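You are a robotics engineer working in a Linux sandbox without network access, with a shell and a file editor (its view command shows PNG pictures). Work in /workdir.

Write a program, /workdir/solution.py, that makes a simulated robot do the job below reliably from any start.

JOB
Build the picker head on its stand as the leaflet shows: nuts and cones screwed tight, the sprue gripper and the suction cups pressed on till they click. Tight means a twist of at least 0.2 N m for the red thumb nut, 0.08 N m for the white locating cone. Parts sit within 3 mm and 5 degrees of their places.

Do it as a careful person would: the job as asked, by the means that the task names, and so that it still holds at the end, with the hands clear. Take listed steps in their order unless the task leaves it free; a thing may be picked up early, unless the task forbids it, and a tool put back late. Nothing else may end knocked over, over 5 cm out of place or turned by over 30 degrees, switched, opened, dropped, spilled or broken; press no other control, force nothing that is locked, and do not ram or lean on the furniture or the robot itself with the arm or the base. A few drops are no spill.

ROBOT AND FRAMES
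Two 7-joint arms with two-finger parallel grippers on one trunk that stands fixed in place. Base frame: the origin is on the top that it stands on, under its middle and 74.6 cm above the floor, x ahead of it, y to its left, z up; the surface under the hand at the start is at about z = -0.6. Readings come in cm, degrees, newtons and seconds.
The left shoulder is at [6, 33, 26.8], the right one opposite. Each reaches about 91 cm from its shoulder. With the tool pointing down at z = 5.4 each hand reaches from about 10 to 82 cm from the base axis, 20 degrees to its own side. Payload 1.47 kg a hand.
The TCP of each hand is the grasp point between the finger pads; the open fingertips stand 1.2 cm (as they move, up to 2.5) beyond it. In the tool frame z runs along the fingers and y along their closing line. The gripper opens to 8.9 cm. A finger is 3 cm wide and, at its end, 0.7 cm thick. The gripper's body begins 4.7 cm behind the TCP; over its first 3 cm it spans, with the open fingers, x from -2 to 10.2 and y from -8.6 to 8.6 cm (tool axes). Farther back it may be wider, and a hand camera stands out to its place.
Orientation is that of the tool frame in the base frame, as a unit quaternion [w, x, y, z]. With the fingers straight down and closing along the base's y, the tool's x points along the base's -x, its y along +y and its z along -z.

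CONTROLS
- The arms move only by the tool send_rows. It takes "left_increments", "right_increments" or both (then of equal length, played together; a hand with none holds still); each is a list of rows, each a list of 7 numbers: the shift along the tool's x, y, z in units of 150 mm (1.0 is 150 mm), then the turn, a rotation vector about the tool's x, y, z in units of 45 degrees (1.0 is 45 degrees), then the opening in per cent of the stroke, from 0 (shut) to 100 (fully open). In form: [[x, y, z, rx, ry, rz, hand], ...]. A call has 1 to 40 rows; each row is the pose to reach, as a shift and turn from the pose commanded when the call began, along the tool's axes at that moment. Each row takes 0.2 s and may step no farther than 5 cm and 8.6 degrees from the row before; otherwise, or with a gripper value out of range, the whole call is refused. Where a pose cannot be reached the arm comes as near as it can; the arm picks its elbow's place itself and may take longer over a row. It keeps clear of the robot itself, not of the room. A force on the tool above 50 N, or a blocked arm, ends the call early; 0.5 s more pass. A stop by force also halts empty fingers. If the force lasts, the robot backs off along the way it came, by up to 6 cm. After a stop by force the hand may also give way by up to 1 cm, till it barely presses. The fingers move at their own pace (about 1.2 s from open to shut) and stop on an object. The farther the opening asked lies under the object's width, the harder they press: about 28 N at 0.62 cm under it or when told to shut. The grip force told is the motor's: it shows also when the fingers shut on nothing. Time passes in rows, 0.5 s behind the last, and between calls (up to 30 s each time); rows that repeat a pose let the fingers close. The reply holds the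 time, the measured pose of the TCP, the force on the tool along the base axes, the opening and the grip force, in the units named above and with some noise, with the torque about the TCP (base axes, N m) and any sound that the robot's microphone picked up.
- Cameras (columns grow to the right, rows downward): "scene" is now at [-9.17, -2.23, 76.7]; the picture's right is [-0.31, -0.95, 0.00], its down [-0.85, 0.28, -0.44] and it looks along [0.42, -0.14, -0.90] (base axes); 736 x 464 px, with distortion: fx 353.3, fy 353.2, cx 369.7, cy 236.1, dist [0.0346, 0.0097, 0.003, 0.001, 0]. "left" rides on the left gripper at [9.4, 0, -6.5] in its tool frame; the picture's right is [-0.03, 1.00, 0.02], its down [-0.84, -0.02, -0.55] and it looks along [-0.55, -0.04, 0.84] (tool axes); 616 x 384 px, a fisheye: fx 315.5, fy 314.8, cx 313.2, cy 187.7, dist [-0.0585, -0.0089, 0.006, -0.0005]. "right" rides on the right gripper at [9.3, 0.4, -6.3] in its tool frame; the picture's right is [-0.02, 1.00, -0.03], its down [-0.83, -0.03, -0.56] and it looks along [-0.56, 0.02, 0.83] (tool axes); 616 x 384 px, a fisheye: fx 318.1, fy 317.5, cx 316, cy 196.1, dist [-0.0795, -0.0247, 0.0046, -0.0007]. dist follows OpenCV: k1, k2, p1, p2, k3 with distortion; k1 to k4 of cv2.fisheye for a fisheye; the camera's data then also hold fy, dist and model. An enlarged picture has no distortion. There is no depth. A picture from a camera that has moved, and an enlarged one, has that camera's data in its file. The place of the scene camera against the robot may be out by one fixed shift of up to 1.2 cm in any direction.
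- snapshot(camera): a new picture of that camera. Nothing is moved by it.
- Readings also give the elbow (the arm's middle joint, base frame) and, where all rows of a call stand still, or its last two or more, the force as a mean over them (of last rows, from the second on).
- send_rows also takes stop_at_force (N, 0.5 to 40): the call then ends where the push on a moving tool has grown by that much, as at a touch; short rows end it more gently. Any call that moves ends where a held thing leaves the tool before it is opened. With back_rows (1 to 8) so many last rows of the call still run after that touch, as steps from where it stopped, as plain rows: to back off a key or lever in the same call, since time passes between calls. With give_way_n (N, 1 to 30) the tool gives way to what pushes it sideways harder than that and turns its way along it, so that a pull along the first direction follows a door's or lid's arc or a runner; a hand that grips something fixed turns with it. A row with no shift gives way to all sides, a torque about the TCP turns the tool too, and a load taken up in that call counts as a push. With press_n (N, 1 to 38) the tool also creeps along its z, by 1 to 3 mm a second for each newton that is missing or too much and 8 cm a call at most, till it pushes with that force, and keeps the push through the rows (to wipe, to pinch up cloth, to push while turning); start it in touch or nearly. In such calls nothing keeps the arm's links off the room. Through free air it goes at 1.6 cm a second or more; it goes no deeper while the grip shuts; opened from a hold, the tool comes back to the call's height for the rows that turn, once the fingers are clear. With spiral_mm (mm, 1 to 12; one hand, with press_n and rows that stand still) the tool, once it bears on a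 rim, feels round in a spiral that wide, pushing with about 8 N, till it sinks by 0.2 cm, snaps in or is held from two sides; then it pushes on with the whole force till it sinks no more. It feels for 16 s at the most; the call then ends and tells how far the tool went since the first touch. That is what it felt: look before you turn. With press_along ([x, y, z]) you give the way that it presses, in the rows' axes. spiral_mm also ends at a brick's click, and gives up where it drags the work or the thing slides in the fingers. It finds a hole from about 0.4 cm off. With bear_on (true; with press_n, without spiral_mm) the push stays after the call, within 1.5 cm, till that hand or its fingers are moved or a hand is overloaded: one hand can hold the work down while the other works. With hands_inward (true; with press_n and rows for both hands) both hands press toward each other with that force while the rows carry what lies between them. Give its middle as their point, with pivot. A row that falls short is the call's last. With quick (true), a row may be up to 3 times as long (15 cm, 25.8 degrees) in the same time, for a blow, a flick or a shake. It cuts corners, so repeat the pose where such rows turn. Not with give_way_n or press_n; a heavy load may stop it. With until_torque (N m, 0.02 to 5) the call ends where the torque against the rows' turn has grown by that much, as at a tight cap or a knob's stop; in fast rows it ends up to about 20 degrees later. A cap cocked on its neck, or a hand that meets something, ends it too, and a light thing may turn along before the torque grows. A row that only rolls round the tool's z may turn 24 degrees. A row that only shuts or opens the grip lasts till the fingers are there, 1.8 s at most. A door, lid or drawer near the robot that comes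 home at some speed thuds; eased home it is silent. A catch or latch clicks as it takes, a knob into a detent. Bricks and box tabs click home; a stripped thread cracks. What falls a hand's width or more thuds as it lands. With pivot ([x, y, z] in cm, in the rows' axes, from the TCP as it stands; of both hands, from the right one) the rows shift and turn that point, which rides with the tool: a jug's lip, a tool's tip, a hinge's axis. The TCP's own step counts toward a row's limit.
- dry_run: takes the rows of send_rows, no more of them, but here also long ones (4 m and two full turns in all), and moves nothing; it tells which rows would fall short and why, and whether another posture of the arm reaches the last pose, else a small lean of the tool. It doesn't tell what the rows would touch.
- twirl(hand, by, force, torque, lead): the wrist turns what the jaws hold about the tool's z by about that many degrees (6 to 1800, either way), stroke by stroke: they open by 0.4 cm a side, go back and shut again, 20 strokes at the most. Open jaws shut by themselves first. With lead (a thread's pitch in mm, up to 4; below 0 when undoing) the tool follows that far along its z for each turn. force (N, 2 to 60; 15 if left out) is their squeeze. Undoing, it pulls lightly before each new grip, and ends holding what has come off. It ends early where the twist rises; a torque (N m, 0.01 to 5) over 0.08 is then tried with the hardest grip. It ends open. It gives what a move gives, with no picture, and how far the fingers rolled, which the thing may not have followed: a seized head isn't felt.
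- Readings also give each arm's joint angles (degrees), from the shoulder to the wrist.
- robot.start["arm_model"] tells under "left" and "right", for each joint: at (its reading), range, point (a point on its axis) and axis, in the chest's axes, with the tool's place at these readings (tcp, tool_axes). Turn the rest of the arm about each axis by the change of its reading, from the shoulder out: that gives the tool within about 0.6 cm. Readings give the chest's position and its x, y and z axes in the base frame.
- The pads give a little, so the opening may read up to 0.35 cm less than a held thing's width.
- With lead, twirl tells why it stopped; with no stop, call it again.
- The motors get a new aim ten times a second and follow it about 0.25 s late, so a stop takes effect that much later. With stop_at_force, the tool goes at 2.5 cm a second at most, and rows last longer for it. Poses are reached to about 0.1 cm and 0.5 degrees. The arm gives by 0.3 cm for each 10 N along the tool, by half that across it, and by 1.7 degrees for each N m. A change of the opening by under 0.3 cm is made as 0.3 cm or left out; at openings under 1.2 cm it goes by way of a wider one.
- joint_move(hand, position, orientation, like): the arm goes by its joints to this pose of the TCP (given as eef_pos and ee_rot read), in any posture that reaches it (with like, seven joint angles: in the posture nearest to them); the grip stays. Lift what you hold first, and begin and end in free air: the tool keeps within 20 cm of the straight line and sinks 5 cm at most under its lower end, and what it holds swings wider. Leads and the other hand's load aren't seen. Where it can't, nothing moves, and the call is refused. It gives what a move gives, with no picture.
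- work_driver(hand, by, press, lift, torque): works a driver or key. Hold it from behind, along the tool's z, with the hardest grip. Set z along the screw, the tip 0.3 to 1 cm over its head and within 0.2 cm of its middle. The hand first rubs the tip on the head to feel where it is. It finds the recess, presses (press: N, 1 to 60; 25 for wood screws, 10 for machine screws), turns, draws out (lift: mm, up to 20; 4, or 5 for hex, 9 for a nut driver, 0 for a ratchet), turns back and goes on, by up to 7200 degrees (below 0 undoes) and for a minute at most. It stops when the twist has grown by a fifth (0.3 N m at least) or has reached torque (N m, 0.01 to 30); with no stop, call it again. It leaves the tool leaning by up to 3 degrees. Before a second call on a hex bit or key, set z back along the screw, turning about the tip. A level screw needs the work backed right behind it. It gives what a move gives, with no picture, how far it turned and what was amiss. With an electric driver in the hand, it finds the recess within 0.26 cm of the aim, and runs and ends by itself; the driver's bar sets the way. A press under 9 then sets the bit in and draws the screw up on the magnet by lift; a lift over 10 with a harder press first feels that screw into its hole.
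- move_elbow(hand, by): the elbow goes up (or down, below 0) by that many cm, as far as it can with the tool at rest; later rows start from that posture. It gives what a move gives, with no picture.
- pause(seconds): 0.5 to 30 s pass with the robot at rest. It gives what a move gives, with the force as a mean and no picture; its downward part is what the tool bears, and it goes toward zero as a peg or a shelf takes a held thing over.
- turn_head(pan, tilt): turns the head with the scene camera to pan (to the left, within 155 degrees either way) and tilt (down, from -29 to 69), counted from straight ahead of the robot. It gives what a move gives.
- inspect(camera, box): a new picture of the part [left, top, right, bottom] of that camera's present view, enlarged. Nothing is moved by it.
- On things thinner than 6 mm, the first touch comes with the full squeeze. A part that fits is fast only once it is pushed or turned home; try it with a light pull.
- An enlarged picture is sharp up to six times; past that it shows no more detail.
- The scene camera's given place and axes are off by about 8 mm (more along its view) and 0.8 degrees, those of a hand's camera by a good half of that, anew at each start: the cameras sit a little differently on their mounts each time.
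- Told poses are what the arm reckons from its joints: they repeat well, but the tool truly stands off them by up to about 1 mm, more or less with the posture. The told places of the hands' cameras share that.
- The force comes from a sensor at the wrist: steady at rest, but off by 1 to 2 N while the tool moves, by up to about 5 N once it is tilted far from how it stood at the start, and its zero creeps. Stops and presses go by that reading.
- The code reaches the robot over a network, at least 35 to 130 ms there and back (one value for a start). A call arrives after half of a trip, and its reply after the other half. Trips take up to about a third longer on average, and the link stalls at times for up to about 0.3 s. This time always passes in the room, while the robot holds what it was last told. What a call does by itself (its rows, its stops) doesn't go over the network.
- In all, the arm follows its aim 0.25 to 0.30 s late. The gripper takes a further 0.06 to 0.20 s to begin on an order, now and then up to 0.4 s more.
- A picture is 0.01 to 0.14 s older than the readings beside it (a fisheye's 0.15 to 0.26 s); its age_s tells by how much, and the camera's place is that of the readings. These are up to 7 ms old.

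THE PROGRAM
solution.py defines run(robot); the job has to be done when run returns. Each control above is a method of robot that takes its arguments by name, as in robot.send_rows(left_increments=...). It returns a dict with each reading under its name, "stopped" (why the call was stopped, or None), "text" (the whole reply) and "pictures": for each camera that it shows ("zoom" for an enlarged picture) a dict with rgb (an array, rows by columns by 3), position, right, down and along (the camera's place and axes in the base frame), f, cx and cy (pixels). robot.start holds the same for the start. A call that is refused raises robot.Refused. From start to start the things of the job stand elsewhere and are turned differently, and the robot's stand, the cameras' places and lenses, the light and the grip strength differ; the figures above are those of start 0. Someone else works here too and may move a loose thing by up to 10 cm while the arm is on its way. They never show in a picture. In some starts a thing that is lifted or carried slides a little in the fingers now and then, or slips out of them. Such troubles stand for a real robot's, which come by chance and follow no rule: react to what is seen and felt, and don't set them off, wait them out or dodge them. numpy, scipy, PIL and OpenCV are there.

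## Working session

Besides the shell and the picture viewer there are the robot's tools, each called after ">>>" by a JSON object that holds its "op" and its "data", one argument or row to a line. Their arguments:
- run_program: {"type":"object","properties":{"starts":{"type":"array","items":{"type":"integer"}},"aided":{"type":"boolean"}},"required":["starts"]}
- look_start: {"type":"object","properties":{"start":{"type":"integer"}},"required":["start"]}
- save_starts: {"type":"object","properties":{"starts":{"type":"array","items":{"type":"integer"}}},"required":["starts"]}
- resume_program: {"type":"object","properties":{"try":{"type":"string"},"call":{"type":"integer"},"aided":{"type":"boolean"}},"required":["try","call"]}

Start 0 reads:
time: 0.0
left_eef_pos: [46.25, -2.19, 35.18]
left_ee_rot: [0.0, 0.0, 1.0, 0.0]
left_contact_force: [0.0, 0.0, 0.0]
left_moment: [0.0, 0.0, 0.0]
left_gripper_width: 8.88
left_grasp_force: 0.1
left_joint angles: [26.7, 12.3, 17.0, 81.9, -3.6, 86.3, -136.4]
left_elbow: [15.3, 26.59, 54.4]
right_eef_pos: [6.88, -73.05, 34.76]
right_ee_rot: [0.001, 0.0, 1.0, 0.0]
right_contact_force: [0.0, 0.0, 0.0]
right_moment: [0.0, 0.0, 0.0]
right_gripper_width: 8.88
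right_grasp_force: 0.0
right_joint angles: [-88.8, -15.1, 0.1, 113.0, 0.1, 82.1, 91.2]
right_elbow: [5.89, -30.41, 56.5]
chest position: [-0.0, 0.01, 26.79]
chest axes: [[1.0, -0.0002, 0.0], [0.0002, 1.0, 0.0], [0.0, 0.0, 1.0]]
head pan, tilt: [-18.1, 63.9]
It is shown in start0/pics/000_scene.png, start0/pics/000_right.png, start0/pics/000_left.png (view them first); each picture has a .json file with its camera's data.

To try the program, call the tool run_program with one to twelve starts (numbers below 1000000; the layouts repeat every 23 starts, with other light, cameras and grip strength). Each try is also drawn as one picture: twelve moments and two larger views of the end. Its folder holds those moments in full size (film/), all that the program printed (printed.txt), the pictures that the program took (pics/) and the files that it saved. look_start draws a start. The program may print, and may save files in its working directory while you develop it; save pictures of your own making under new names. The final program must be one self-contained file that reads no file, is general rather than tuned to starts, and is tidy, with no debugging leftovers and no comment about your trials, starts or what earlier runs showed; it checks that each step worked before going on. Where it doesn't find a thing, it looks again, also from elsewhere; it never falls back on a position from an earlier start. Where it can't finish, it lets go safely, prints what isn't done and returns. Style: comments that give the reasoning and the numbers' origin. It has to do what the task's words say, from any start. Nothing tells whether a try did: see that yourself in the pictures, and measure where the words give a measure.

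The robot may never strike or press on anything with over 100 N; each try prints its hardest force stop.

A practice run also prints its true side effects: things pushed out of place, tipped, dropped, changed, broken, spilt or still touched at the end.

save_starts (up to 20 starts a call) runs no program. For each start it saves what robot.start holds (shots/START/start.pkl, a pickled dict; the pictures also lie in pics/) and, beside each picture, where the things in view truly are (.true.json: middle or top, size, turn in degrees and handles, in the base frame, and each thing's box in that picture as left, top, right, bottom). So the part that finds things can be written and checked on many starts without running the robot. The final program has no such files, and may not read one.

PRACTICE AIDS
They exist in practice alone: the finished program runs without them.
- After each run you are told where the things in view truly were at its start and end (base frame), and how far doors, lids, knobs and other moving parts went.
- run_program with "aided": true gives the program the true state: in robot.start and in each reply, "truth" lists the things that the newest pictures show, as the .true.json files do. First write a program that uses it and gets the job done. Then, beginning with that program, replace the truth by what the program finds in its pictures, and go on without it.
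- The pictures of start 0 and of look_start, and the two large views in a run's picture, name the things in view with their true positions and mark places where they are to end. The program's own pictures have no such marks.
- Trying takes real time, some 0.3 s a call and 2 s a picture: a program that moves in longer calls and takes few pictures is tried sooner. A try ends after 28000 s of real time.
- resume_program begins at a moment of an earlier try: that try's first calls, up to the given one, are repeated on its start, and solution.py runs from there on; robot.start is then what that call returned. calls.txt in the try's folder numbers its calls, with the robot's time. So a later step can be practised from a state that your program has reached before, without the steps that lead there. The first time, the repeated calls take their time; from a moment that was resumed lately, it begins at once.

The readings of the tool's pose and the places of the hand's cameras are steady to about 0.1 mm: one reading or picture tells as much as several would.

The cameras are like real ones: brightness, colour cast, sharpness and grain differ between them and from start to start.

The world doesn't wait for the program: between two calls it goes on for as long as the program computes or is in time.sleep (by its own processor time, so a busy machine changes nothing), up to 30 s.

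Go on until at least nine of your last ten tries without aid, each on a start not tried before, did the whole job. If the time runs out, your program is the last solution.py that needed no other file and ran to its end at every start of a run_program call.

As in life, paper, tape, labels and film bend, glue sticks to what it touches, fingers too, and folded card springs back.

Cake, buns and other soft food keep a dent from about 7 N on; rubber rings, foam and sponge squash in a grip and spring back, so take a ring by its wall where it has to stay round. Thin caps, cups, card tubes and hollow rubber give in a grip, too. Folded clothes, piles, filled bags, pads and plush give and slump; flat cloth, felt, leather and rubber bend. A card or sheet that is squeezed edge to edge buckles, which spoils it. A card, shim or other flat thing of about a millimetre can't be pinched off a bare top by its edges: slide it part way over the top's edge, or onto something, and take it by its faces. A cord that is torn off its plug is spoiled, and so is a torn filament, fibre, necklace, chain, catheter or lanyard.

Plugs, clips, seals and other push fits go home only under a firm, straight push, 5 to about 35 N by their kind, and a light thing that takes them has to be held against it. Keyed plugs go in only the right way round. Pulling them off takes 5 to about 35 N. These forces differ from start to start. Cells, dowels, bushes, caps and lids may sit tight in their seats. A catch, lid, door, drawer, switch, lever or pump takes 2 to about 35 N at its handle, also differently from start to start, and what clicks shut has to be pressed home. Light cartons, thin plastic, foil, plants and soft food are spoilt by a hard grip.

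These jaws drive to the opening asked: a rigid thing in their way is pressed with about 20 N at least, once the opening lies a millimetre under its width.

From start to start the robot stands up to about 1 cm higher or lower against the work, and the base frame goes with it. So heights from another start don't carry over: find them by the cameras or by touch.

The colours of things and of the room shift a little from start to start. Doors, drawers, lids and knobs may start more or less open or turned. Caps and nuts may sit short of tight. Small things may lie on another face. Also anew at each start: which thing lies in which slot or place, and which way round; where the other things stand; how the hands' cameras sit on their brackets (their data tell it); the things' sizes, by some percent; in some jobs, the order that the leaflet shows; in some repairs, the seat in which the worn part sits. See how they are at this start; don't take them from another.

```bash
cd /workdir; ls -laR . | head -50; cat start0/pics/*.json; nproc; python3 --version
```

```text
.:
total 16
drwxr-xr-x  4 agent agent 4096 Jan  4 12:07 .
drwxr-xr-x 22 root  root  4096 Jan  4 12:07 ..
drwxr-xr-x  2 agent agent 4096 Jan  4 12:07 pics
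drwxr-xr-x  3 agent agent 4096 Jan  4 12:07 start0

./pics:
total 8
drwxr-xr-x 2 agent agent 4096 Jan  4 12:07 .
drwxr-xr-x 4 agent agent 4096 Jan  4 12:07 ..

./start0:
total 12
drwxr-xr-x 3 agent agent 4096 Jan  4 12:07 .
drwxr-xr-x 4 agent agent 4096 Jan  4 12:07 ..
drwxr-xr-x 2 agent agent 4096 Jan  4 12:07 pics

./start0/pics:
total 1196
drwxr-xr-x 2 agent agent   4096 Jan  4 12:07 .
drwxr-xr-x 3 agent agent   4096 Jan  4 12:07 ..
-rw-r--r-- 1 agent agent    274 Jan  1  1970 000_left.json
-rw-r--r-- 1 agent agent 378455 Jan  1  1970 000_left.png
-rw-r--r-- 1 agent agent    273 Jan  1  1970 000_right.json
-rw-r--r-- 1 agent agent 330315 Jan  1  1970 000_right.png
-rw-r--r-- 1 agent agent    270 Jan  1  1970 000_scene.json
-rw-r--r-- 1 agent agent 489947 Jan  1  1970 000_scene.png
{"position": [36.82, -2.14, 41.49], "right": [0.0351, 0.9991, -0.0232], "down": [0.8361, -0.0167, 0.5484], "along": [0.5475, -0.0386, -0.8359], "f": 315.5, "cx": 313.2, "cy": 187.7, "fy": 314.8, "dist": [-0.0585, -0.0089, 0.006, -0.0005], "model": "fisheye", "age_s": 0.198}{"position": [-2.49, -72.56, 41.04], "right": [0.0156, 0.9995, 0.0292], "down": [0.8263, -0.0293, 0.5625], "along": [0.563, 0.0153, -0.8263], "f": 318.1, "cx": 316.0, "cy": 196.1, "fy": 317.5, "dist": [-0.0795, -0.0247, 0.0046, -0.0007], "model": "fisheye", "age_s": 0.237}{"position": [-9.17, -2.23, 76.7], "right": [-0.3107, -0.9505, 0.0], "down": [-0.8539, 0.2791, -0.4393], "along": [0.4176, -0.1365, -0.8983], "f": 353.3, "cx": 369.7, "cy": 236.1, "fy": 353.2, "dist": [0.0346, 0.0097, 0.003, 0.001, 0], "model": "radial", "age_s": 0.111}2
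Python 3.13.15
```

View /workdir/start0/pics/000_scene.png

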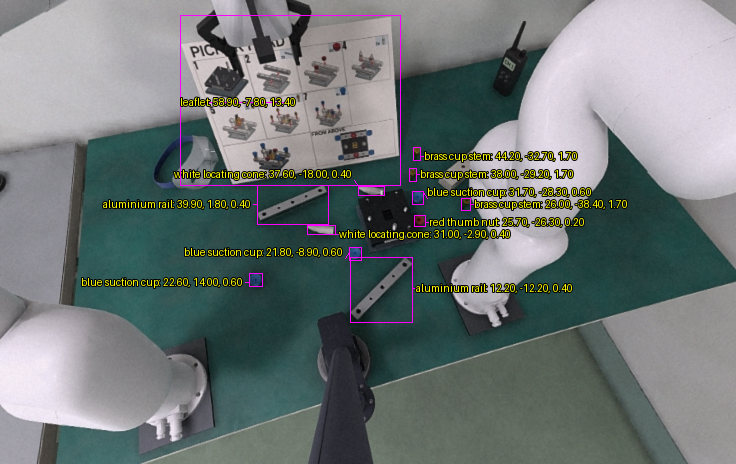

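View /workdir/start0/pics/000_right.png

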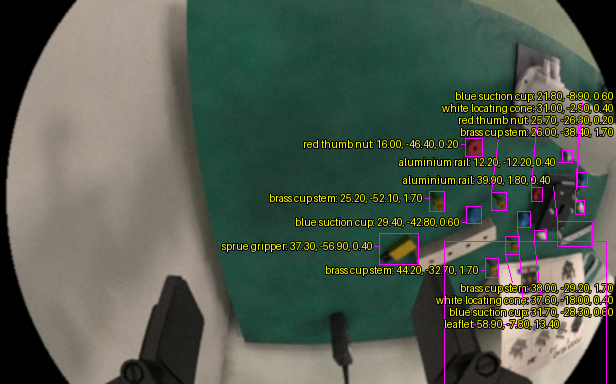

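View /workdir/start0/pics/000_left.png

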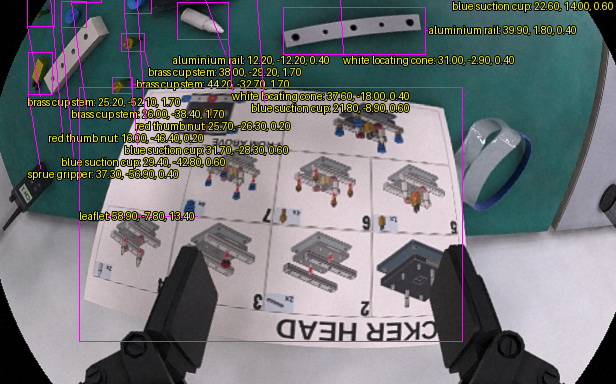

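```bash
cd /workdir; cat > solution.py <<'E'
import numpy as np, json
from PIL import Image
def run(robot):
    s=robot.start
    print(s.keys())
    print(s['text'])
    print(s['arm_model'])
    print(json.dumps(s.get('truth'),indent=0))
    r=robot.joint_move(hand='left',position=[25,45,35],orientation=[0,0,1,0])
    print(r['text'])
    r=robot.turn_head(pan=-5,tilt=45)
    print(r['text'], r['pictures'].keys())
    r=robot.snapshot(camera='scene')
    print({k:v for k,v in r['pictures']['scene'].items() if k!='rgb'})
    for box in ([250,150,490,330],[250,150,370,240],[370,150,490,240],[250,240,370,330],[370,240,490,330]):
        r=robot.inspect(camera='scene',box=box)
        print({k:v for k,v in r['pictures']['zoom'].items() if k!='rgb'}, r['pictures']['zoom']['rgb'].shape)
    print(r['text'])
E
```

```text
(no output)
```

>>> {"op": "run_program", "data": {
  "starts": [0],
  "aided": true
}}

```text
start 0: the program ran to its end; ended at 5 s after 8 calls; force stops 0; side effects: none; picture: runs/001_start0/film.png
truly, at the start (base frame, cm): aluminium rail middle [12.2, -12.2, 0.4], turned -62.0 degrees; aluminium rail middle [39.9, 1.8, 0.4], turned 99.0 degrees; brass cup stem middle [44.2, -32.7, 1.7], turned 104.0 degrees; brass cup stem middle [25.2, -52.1, 1.7], turned -31.0 degrees; brass cup stem middle [26.0, -38.4, 1.7], turned 128.0 degrees; brass cup stem middle [38.0, -29.2, 1.7], turned 24.0 degrees; red thumb nut middle [25.7, -26.3, 0.2], turned 30.0 degrees; white locating cone middle [37.6, -18.0, 0.4], turned 56.0 degrees; red thumb nut middle [16.0, -46.4, 0.2], turned 168.0 degrees; white locating cone middle [31.0, -2.9, 0.4], turned 62.0 degrees; blue suction cup middle [22.6, 14.0, 0.6], turned 105.0 degrees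; blue suction cup middle [31.7, -28.3, 0.6], turned 29.0 degrees; blue suction cup middle [21.8, -8.9, 0.6], turned -5.0 degrees; blue suction cup middle [29.4, -42.8, 0.6], turned -91.0 degrees; sprue gripper middle [37.3, -56.9, 0.4], turned -48.0 degrees; leaflet middle [58.9, -7.8, 13.4], turned -96.0 degrees
truly, at the end (base frame, cm): aluminium rail middle [12.2, -12.2, 0.4], turned -62.0 degrees; aluminium rail middle [39.9, 1.8, 0.4], turned 99.0 degrees; brass cup stem middle [44.2, -32.7, 1.7], turned 104.0 degrees; brass cup stem middle [25.2, -52.1, 1.7], turned -31.0 degrees; brass cup stem middle [26.0, -38.4, 1.7], turned 128.0 degrees; brass cup stem middle [38.0, -29.2, 1.7], turned 24.0 degrees; red thumb nut middle [25.7, -26.3, 0.2], turned 30.0 degrees; white locating cone middle [37.6, -18.0, 0.4], turned 56.0 degrees; red thumb nut middle [16.0, -46.4, 0.2], turned 168.0 degrees; white locating cone middle [31.0, -2.9, 0.4], turned 62.0 degrees; blue suction cup middle [22.6, 14.0, 0.6], turned 105.0 degrees; blue suction cup middle [31.7, -28.3, 0.6], turned 29.0 degrees; blue suction cup middle [21.8, -8.9, 0.6], turned -5.0 degrees; blue suction cup middle [29.4, -42.8, 0.6], turned -91.0 degrees; sprue gripper middle [37.3, -56.9, 0.4], turned -48.0 degrees
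91.2]
right_elbow: [6.0, -30.51, 56.51]
chest position: [-0.0, 0.01, 26.79]
chest axes: [[1.0, 0.0, 0.0], [0.0, 1.0, 0.0], [0.0, 0.0, 1.0]]
head pan, tilt: [-18.1, 63.9]
time: 3.9
left_eef_pos: [25.0, 45.01, 34.93]
left_ee_rot: [0.001, 0.0, 1.0, 0.001]
left_contact_force: [0.0, -0.1, 0.2]
left_moment: [0.03, 0.02, 0.01]
left_gripper_width: 8.88
left_grasp_force: 0.0
left_joint angles: [55.1, -77.5, -31.6, 131.0, -35.9, 119.1, -151.9]
left_elbow: [-7.62, 57.19, 37.5]
right_eef_pos: [6.88, -73.05, 34.75]
right_ee_rot: [0.001, 0.0, 1.0, 0.0]
right_contact_force: [0.0, -0.1, 0.1]
right_moment: [0.01, -0.01, -0.01]
right_gripper_width: 8.88
right_grasp_force: 0.1
right_joint angles: [-88.8, -15.1, 0.0, 113.0, 0.1, 82.0, 91.2]
right_elbow: [5.99, -30.39, 56.5]
chest position: [-0.0, 0.01, 26.79]
chest axes: [[1.0, 0.0, 0.0], [0.0, 1.0, 0.0], [0.0, 0.0, 1.0]]
head pan, tilt: [-5.1, 45.0] dict_keys([])
{'position': array([-6.31, -0.85, 79.53]), 'right': array([-0.088 , -0.9961,  0.    ]), 'down': array([-0.7038,  0.0622, -0.7076]), 'along': array([ 0.7049, -0.0623, -0.7066]), 'f': 353.3, 'cx': 369.7, 'cy': 236.1, 'fy': 353.2, 'dist': array([0.0346, 0.0097, 0.003 , 0.001 , 0.    ]), 'model': 'radial', 'age_s': 0.12}
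{'position': array([-6.31, -0.85, 79.53]), 'right': array([-0.088 , -0.9961,  0.    ]), 'down': array([-0.7038,  0.0622, -0.7077]), 'along': array([ 0.7049, -0.0623, -0.7065]), 'f': 906.5, 'cx': 367.5, 'cy': 220.9, 'age_s': 0.107} (461, 736, 3)
{'position': array([-6.31, -0.85, 79.53]), 'right': array([-0.088 , -0.9961,  0.    ]), 'down': array([-0.7038,  0.0622, -0.7077]), 'along': array([ 0.7049, -0.0623, -0.7065]), 'f': 1807.2, 'cx': 672.3, 'cy': 440.6, 'age_s': 0.118} (461, 736, 3)
{'position': array([-6.31, -0.85, 79.53]), 'right': array([-0.088 , -0.9961,  0.    ]), 'down': array([-0.7038,  0.0622, -0.7077]), 'along': array([ 0.7049, -0.0623, -0.7065]), 'f': 1807.2, 'cx': 61.2, 'cy': 440.6, 'age_s': 0.115} (461, 736, 3)
{'position': array([-6.31, -0.85, 79.53]), 'right': array([-0.088 , -0.9961,  0.    ]), 'down': array([-0.7038,  0.0622, -0.7077]), 'along': array([ 0.7049, -0.0623, -0.7065]), 'f': 1815.4, 'cx': 673.7, 'cy': -19.5, 'age_s': 0.102} (461, 736, 3)
{'position': array([-6.31, -0.85, 79.53]), 'right': array([-0.088 , -0.9961,  0.    ]), 'down': array([-0.7038,  0.0622, -0.7077]), 'along': array([ 0.7049, -0.0623, -0.7065]), 'f': 1815.4, 'cx': 59.8, 'cy': -19.5, 'age_s': 0.113} (461, 736, 3)
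5.14 times; it has an f, cx and cy of its own
```

>>> {"op": "save_starts", "data": {
  "starts": [0,1,2,3,4,5,6,7,8,9,10,11]
}}

```text
shots/0: start.pkl, pics/000_scene.true.json, pics/000_right.true.json, pics/000_left.true.json
shots/1: start.pkl, pics/000_scene.true.json, pics/000_right.true.json, pics/000_left.true.json
shots/2: start.pkl, pics/000_scene.true.json, pics/000_right.true.json, pics/000_left.true.json
shots/3: start.pkl, pics/000_scene.true.json, pics/000_right.true.json, pics/000_left.true.json
shots/4: start.pkl, pics/000_scene.true.json, pics/000_right.true.json, pics/000_left.true.json
shots/5: start.pkl, pics/000_scene.true.json, pics/000_right.true.json, pics/000_left.true.json
shots/6: start.pkl, pics/000_scene.true.json, pics/000_right.true.json, pics/000_left.true.json
shots/7: start.pkl, pics/000_scene.true.json, pics/000_right.true.json, pics/000_left.true.json
shots/8: start.pkl, pics/000_scene.true.json, pics/000_right.true.json, pics/000_left.true.json
shots/9: start.pkl, pics/000_scene.true.json, pics/000_right.true.json, pics/000_left.true.json
shots/10: start.pkl, pics/000_scene.true.json, pics/000_right.true.json, pics/000_left.true.json
shots/11: start.pkl, pics/000_scene.true.json, pics/000_right.true.json, pics/000_left.true.json
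```

```bash
cd /workdir; ls -R runs/001_start0; head -c 3500 runs/001_start0/printed.txt; cat shots/0/pics/000_scene.true.json; cat runs/001_start0/calls.txt
```

```text
runs/001_start0:
calls.txt
film
film.png
pics
printed.txt
solution.py

runs/001_start0/film:
00_0s.png
01_0s.png
02_0s.png
03_4s.png
04_4s.png
05_4s.png
06_4s.png
07_4s.png
08_4s.png
09_5s.png
10_5s.png
11_5s.png

runs/001_start0/pics:
000_left.json
000_left.png
000_right.json
000_right.png
000_scene.json
000_scene.png
003_scene.json
003_scene.png
004_zoom.json
004_zoom.png
005_zoom.json
005_zoom.png
006_zoom.json
006_zoom.png
007_zoom.json
007_zoom.png
008_zoom.json
008_zoom.png
dict_keys(['stopped', 'text', 'time', 'left_eef_pos', 'left_ee_rot', 'left_contact_force', 'left_moment', 'left_gripper_width', 'left_grasp_force', 'left_joint angles', 'left_elbow', 'right_eef_pos', 'right_ee_rot', 'right_contact_force', 'right_moment', 'right_gripper_width', 'right_grasp_force', 'right_joint angles', 'right_elbow', 'chest position', 'chest axes', 'head pan, tilt', 'truth', 'pictures', 'arm_model'])
time: 0.0
left_eef_pos: [46.25, -2.19, 35.18]
left_ee_rot: [0.0, 0.0, 1.0, 0.0]
left_contact_force: [0.0, 0.0, 0.0]
left_moment: [0.0, 0.0, 0.0]
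left_gripper_width: 8.88
left_grasp_force: 0.1
left_joint angles: [26.7, 12.3, 17.0, 81.9, -3.6, 86.3, -136.4]
left_elbow: [15.3, 26.59, 54.4]
right_eef_pos: [6.88, -73.05, 34.76]
right_ee_rot: [0.001, 0.0, 1.0, 0.0]
right_contact_force: [0.0, 0.0, 0.0]
right_moment: [0.0, 0.0, 0.0]
right_gripper_width: 8.88
right_grasp_force: 0.0
right_joint angles: [-88.8, -15.1, 0.1, 113.0, 0.1, 82.1, 91.2]
right_elbow: [5.89, -30.41, 56.5]
chest position: [-0.0, 0.01, 26.79]
chest axes: [[1.0, -0.0002, 0.0], [0.0002, 1.0, 0.0], [0.0, 0.0, 1.0]]
head pan, tilt: [-18.1, 63.9]
{'left': {'at': [26.7, 12.33, 17.02, 81.89, -3.64, 86.33, -136.4], 'range': [[-175.0, 175.0], [-116.0, 118.0], [-175.0, 175.0], [-3.0, 181.0], [-175.0, 175.0], [-95.0, 178.0], [-175.0, 175.0]], 'point': [[6.0, 33.0, 0.0], [6.0, 33.0, 0.0], [11.59, 30.19, 28.63], [15.28, 26.61, 27.56], [40.73, 3.06, 33.08], [40.73, 3.06, 33.08], [46.24, -2.18, 23.38]], 'axis': [[0.0, 0.0, -1.0], [0.4494, 0.8933, 0.0], [-0.1907, 0.0959, -0.977], [0.6852, 0.7257, -0.0625], [-0.7228, 0.688, 0.0642], [0.6895, 0.7243, 0.0008], [-0.0005, -0.0007, 1.0]], 'slides': [False, False, False, False, False, False, False], 'tcp': [46.25, -2.17, 8.4], 'tool_axes': [[-1.0, -0.0002, -0.0005], [-0.0002, 1.0, 0.0007], [0.0005, 0.0007, -1.0]]}, 'right': {'at': [-88.83, -15.08, 0.06, 112.98, 0.11, 82.05, 91.2], 'range': [[-175.0, 175.0], [-116.0, 118.0], [-175.0, 175.0], [-3.0, 181.0], [-175.0, 175.0], [-95.0, 178.0], [-175.0, 175.0]], 'point': [[6.0, -33.0, 0.0], [6.0, -33.0, 0.0], [5.84, -25.38, 28.29], [5.95, -30.45, 29.66], [6.7, -65.43, 32.63], [6.7, -65.43, 32.63], [6.88, -73.04, 22.93]], 'axis': [[0.0, 0.0, 1.0], [0.9998, 0.0204, 0.0], [-0.0053, 0.2601, 0.9656], [0.9998, 0.0214, -0.0003], [0.0212, -0.9903, -0.1375], [0.9998, 0.0211, 0.0017], [0.0017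, -0.0007, -1.0]], 'slides': [False, False, False, False, False, False, False], 'tcp': [6.9, -73.05, 7.95], 'tool_axes': [[-1.0, -0.0002, -0.0017], [-0.0002, 1.0, -0.0007], [0.0017, -0.0007, -1.0]]}}
[
{
"name": "aluminium rail",
"centre": [
12.2,
-12.2,
0.4
],
"size": [
17.7,
2.2,
2.0
],
"yaw": -62.0,
"tilt": 0,
"foot_top_z": [
-0.6,
1.4
]
},
{
"name": "aluminium rail",
"centre": [
39.9,
1.8,
0.4
],
"size": [
17.7,
2.2,
2.0
],
"yaw": 99.0,
"tilt": 0,
"foot_top_z": [
-0.6,
1.4
]
},
{
"name": "brass cup stem",
"centre": [
44.2,
-32.7,
1.7
],
"size": [
1.7,
1.7,
4.7
],
"yaw": 104.0,
"tilt": 0,
"foot_top_z": [
-0.6,
4.1
]
},
{
"name": "brass cup stem",
"centre": [
25.2,
-52.1,
1.7
],
"size": [
1.7,
1.7,
4.7
],
"yaw": -31.0,
"tilt": 0,
"foot_top_z": [
-0.6,
4.1
]
},
{
"name": "brass cup stem",
"centre": [
26.0,
-38.4,
1.7
],
"size": [
1.7,
1.7,
4.7
],
"yaw": 128.0,
"tilt": 0,
"foot_top_z": [
-0.6,
4.1
]
},
{
"name": "brass cup stem",
"centre": [
38.0,
-29.2,
1.7
],
"size": [
1.7,
1.7,
4.7
],
"yaw": 24.0,
"tilt": 0,
"foot_top_z": [
-0.6,
4.1
]
},
{
"name": "red thumb nut",
"centre": [
25.7,
-26.3,
0.2
],
"size": [
2.6,{"time_s": 0.0, "things": [{"name": "aluminium rail", "centre": [12.2, -12.2, 0.4], "size": [17.7, 2.2, 2.0], "yaw": -62.0, "tilt": 0, "foot_top_z": [-0.6, 1.4], "box": [350, 257, 412, 322]}, {"name": "aluminium rail", "centre": [39.9, 1.8, 0.4], "size": [17.7, 2.2, 2.0], "yaw": 99.0, "tilt": 0, "foot_top_z": [-0.6, 1.4], "box": [257, 185, 328, 224]}, {"name": "brass cup stem", "centre": [44.2, -32.7, 1.7], "size": [1.7, 1.7, 4.7], "yaw": 104.0, "tilt": 0, "foot_top_z": [-0.6, 4.1], "box": [413, 147, 420, 160]}, {"name": "brass cup stem", "centre": [25.2, -52.1, 1.7], "size": [1.7, 1.7, 4.7], "yaw": -31.0, "tilt": 0, "foot_top_z": [-0.6, 4.1]}, {"name": "brass cup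 stem", "centre": [26.0, -38.4, 1.7], "size": [1.7, 1.7, 4.7], "yaw": 128.0, "tilt": 0, "foot_top_z": [-0.6, 4.1], "box": [461, 198, 470, 210]}, {"name": "brass cup stem", "centre": [38.0, -29.2, 1.7], "size": [1.7, 1.7, 4.7], "yaw": 24.0, "tilt": 0, "foot_top_z": [-0.6, 4.1], "box": [409, 168, 416, 181]}, {"name": "red thumb nut", "centre": [25.7, -26.3, 0.2], "size": [2.6, 2.5, 1.6], "yaw": 30.0, "tilt": 0, "foot_top_z": [-0.6, 1.0], "box": [414, 215, 425, 226]}, {"name": "white locating cone", "centre": [37.6, -18.0, 0.4], "size": [2.0, 2.0, 6.6], "yaw": 56.0, "tilt": 90, "foot_top_z": [-0.6, 1.4], "box": [358, 186, 384, 195]}, {"name": "red thumb nut", "centre": [16.0, -46.4, 0.2], "size": [2.6, 2.5, 1.6], "yaw": 168.0, "tilt": 0, "foot_top_z": [-0.6, 1.0]}, {"name": "white locating cone", "centre": [31.0, -2.9, 0.4], "size": [2.0, 2.0, 6.6], "yaw": 62.0, "tilt": 90, "foot_top_z": [-0.6, 1.4], "box": [307, 225, 335, 234]}, {"name": "blue suction cup", "centre": [22.6, 14.0, 0.6], "size": [2.6, 2.6, 2.5], "yaw": 105.0, "tilt": 0, "foot_top_z": [-0.6, 1.8], "box": [249, 273, 262, 286]}, {"name": "blue suction cup", "centre": [31.7, -28.3, 0.6], "size": [2.6, 2.6, 2.5], "yaw": 29.0, "tilt": 0, "foot_top_z": [-0.6, 1.8], "box": [412, 191, 423, 204]}, {"name": "blue suction cup", "centre": [21.8, -8.9, 0.6], "size": [2.6, 2.6, 2.5], "yaw": -5.0, "tilt": 0, "foot_top_z": [-0.6, 1.8], "box": [349, 247, 361, 260]}, {"name": "blue suction cup", "centre": [29.4, -42.8, 0.6], "size": [2.6, 2.6, 2.5], "yaw": -91.0, "tilt": 0, "foot_top_z": [-0.6, 1.8]}, {"name": "sprue gripper", "centre": [37.3, -56.9, 0.4], "size": [2.0, 2.6, 7.0], "yaw": -48.0, "tilt": 90, "foot_top_z": [-0.6, 1.4]}, {"name": "leaflet", "centre": [58.9, -7.8, 13.4], "size": [44.5, 20.4, 28.1], "yaw": -96.0, "tilt":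 0, "foot_top_z": [-0.6, 27.4], "box": [180, 15, 400, 185]}]}1 2.5 s joint_move
2 3.9 s turn_head
3 4.0 s snapshot
4 4.1 s inspect
5 4.2 s inspect
6 4.3 s inspect
7 4.5 s inspect
8 4.6 s inspect
```

View /workdir/runs/001_start0/film.png

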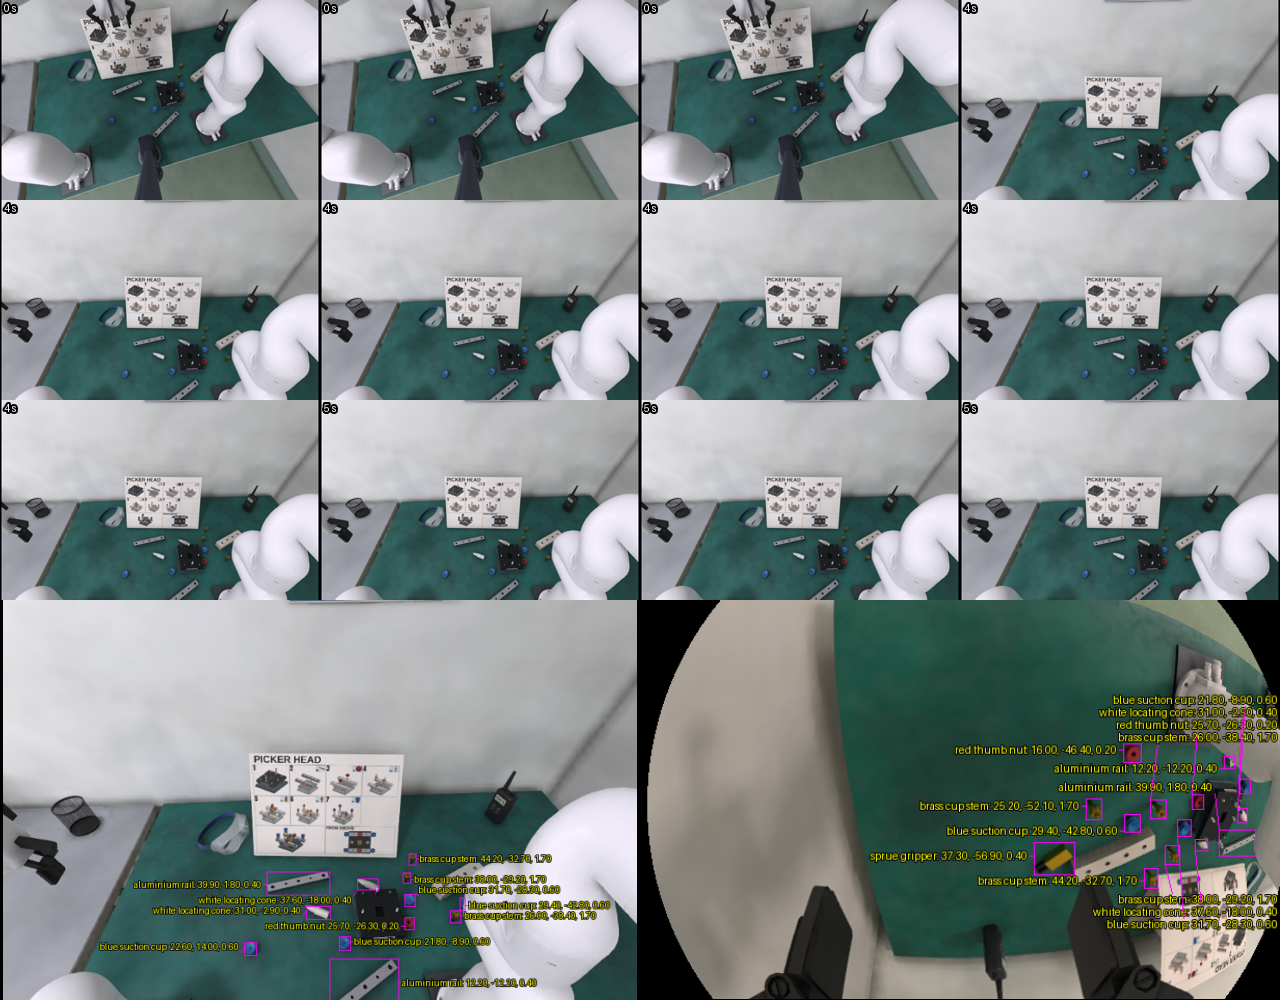

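View /workdir/runs/001_start0/pics/004_zoom.png

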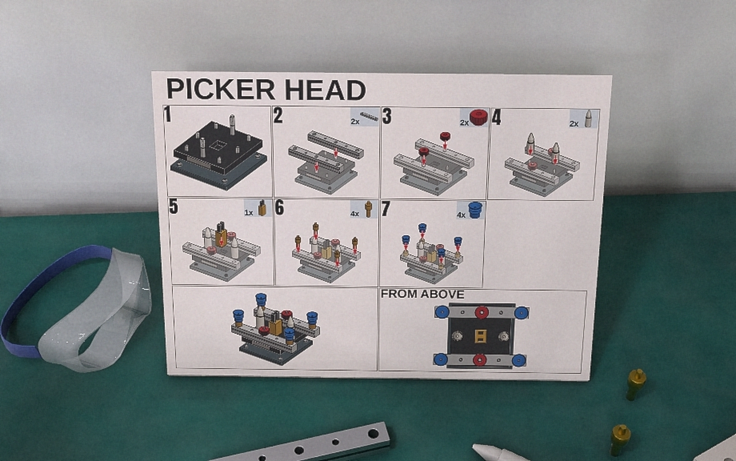

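```bash
cd /workdir; mkdir -p tmp; cat > mont.py <<'E'
import sys
from PIL import Image
def mont(files,out,cols=2,scale=1.0):
    ims=[Image.open(f).convert('RGB') for f in files]
    ims=[i.resize((int(i.width*scale),int(i.height*scale)),Image.LANCZOS) for i in ims]
    w=max(i.width for i in ims);h=max(i.height for i in ims)
    rows=(len(ims)+cols-1)//cols
    M=Image.new('RGB',(w*cols,h*rows))
    for k,i in enumerate(ims): M.paste(i,((k%cols)*w,(k//cols)*h))
    M.save(out)
if __name__=='__main__':
    mont(sys.argv[4:],sys.argv[1],int(sys.argv[2]),float(sys.argv[3]))
E
python3 mont.py tmp/a.png 2 1 runs/001_start0/pics/00[5-8]_zoom.png; python3 mont.py tmp/b.png 3 0.8 shots/{0,1,2,3,4,5,6,7,8,9,10,11}/pics/000_scene.png
```

```text
(no output)
```

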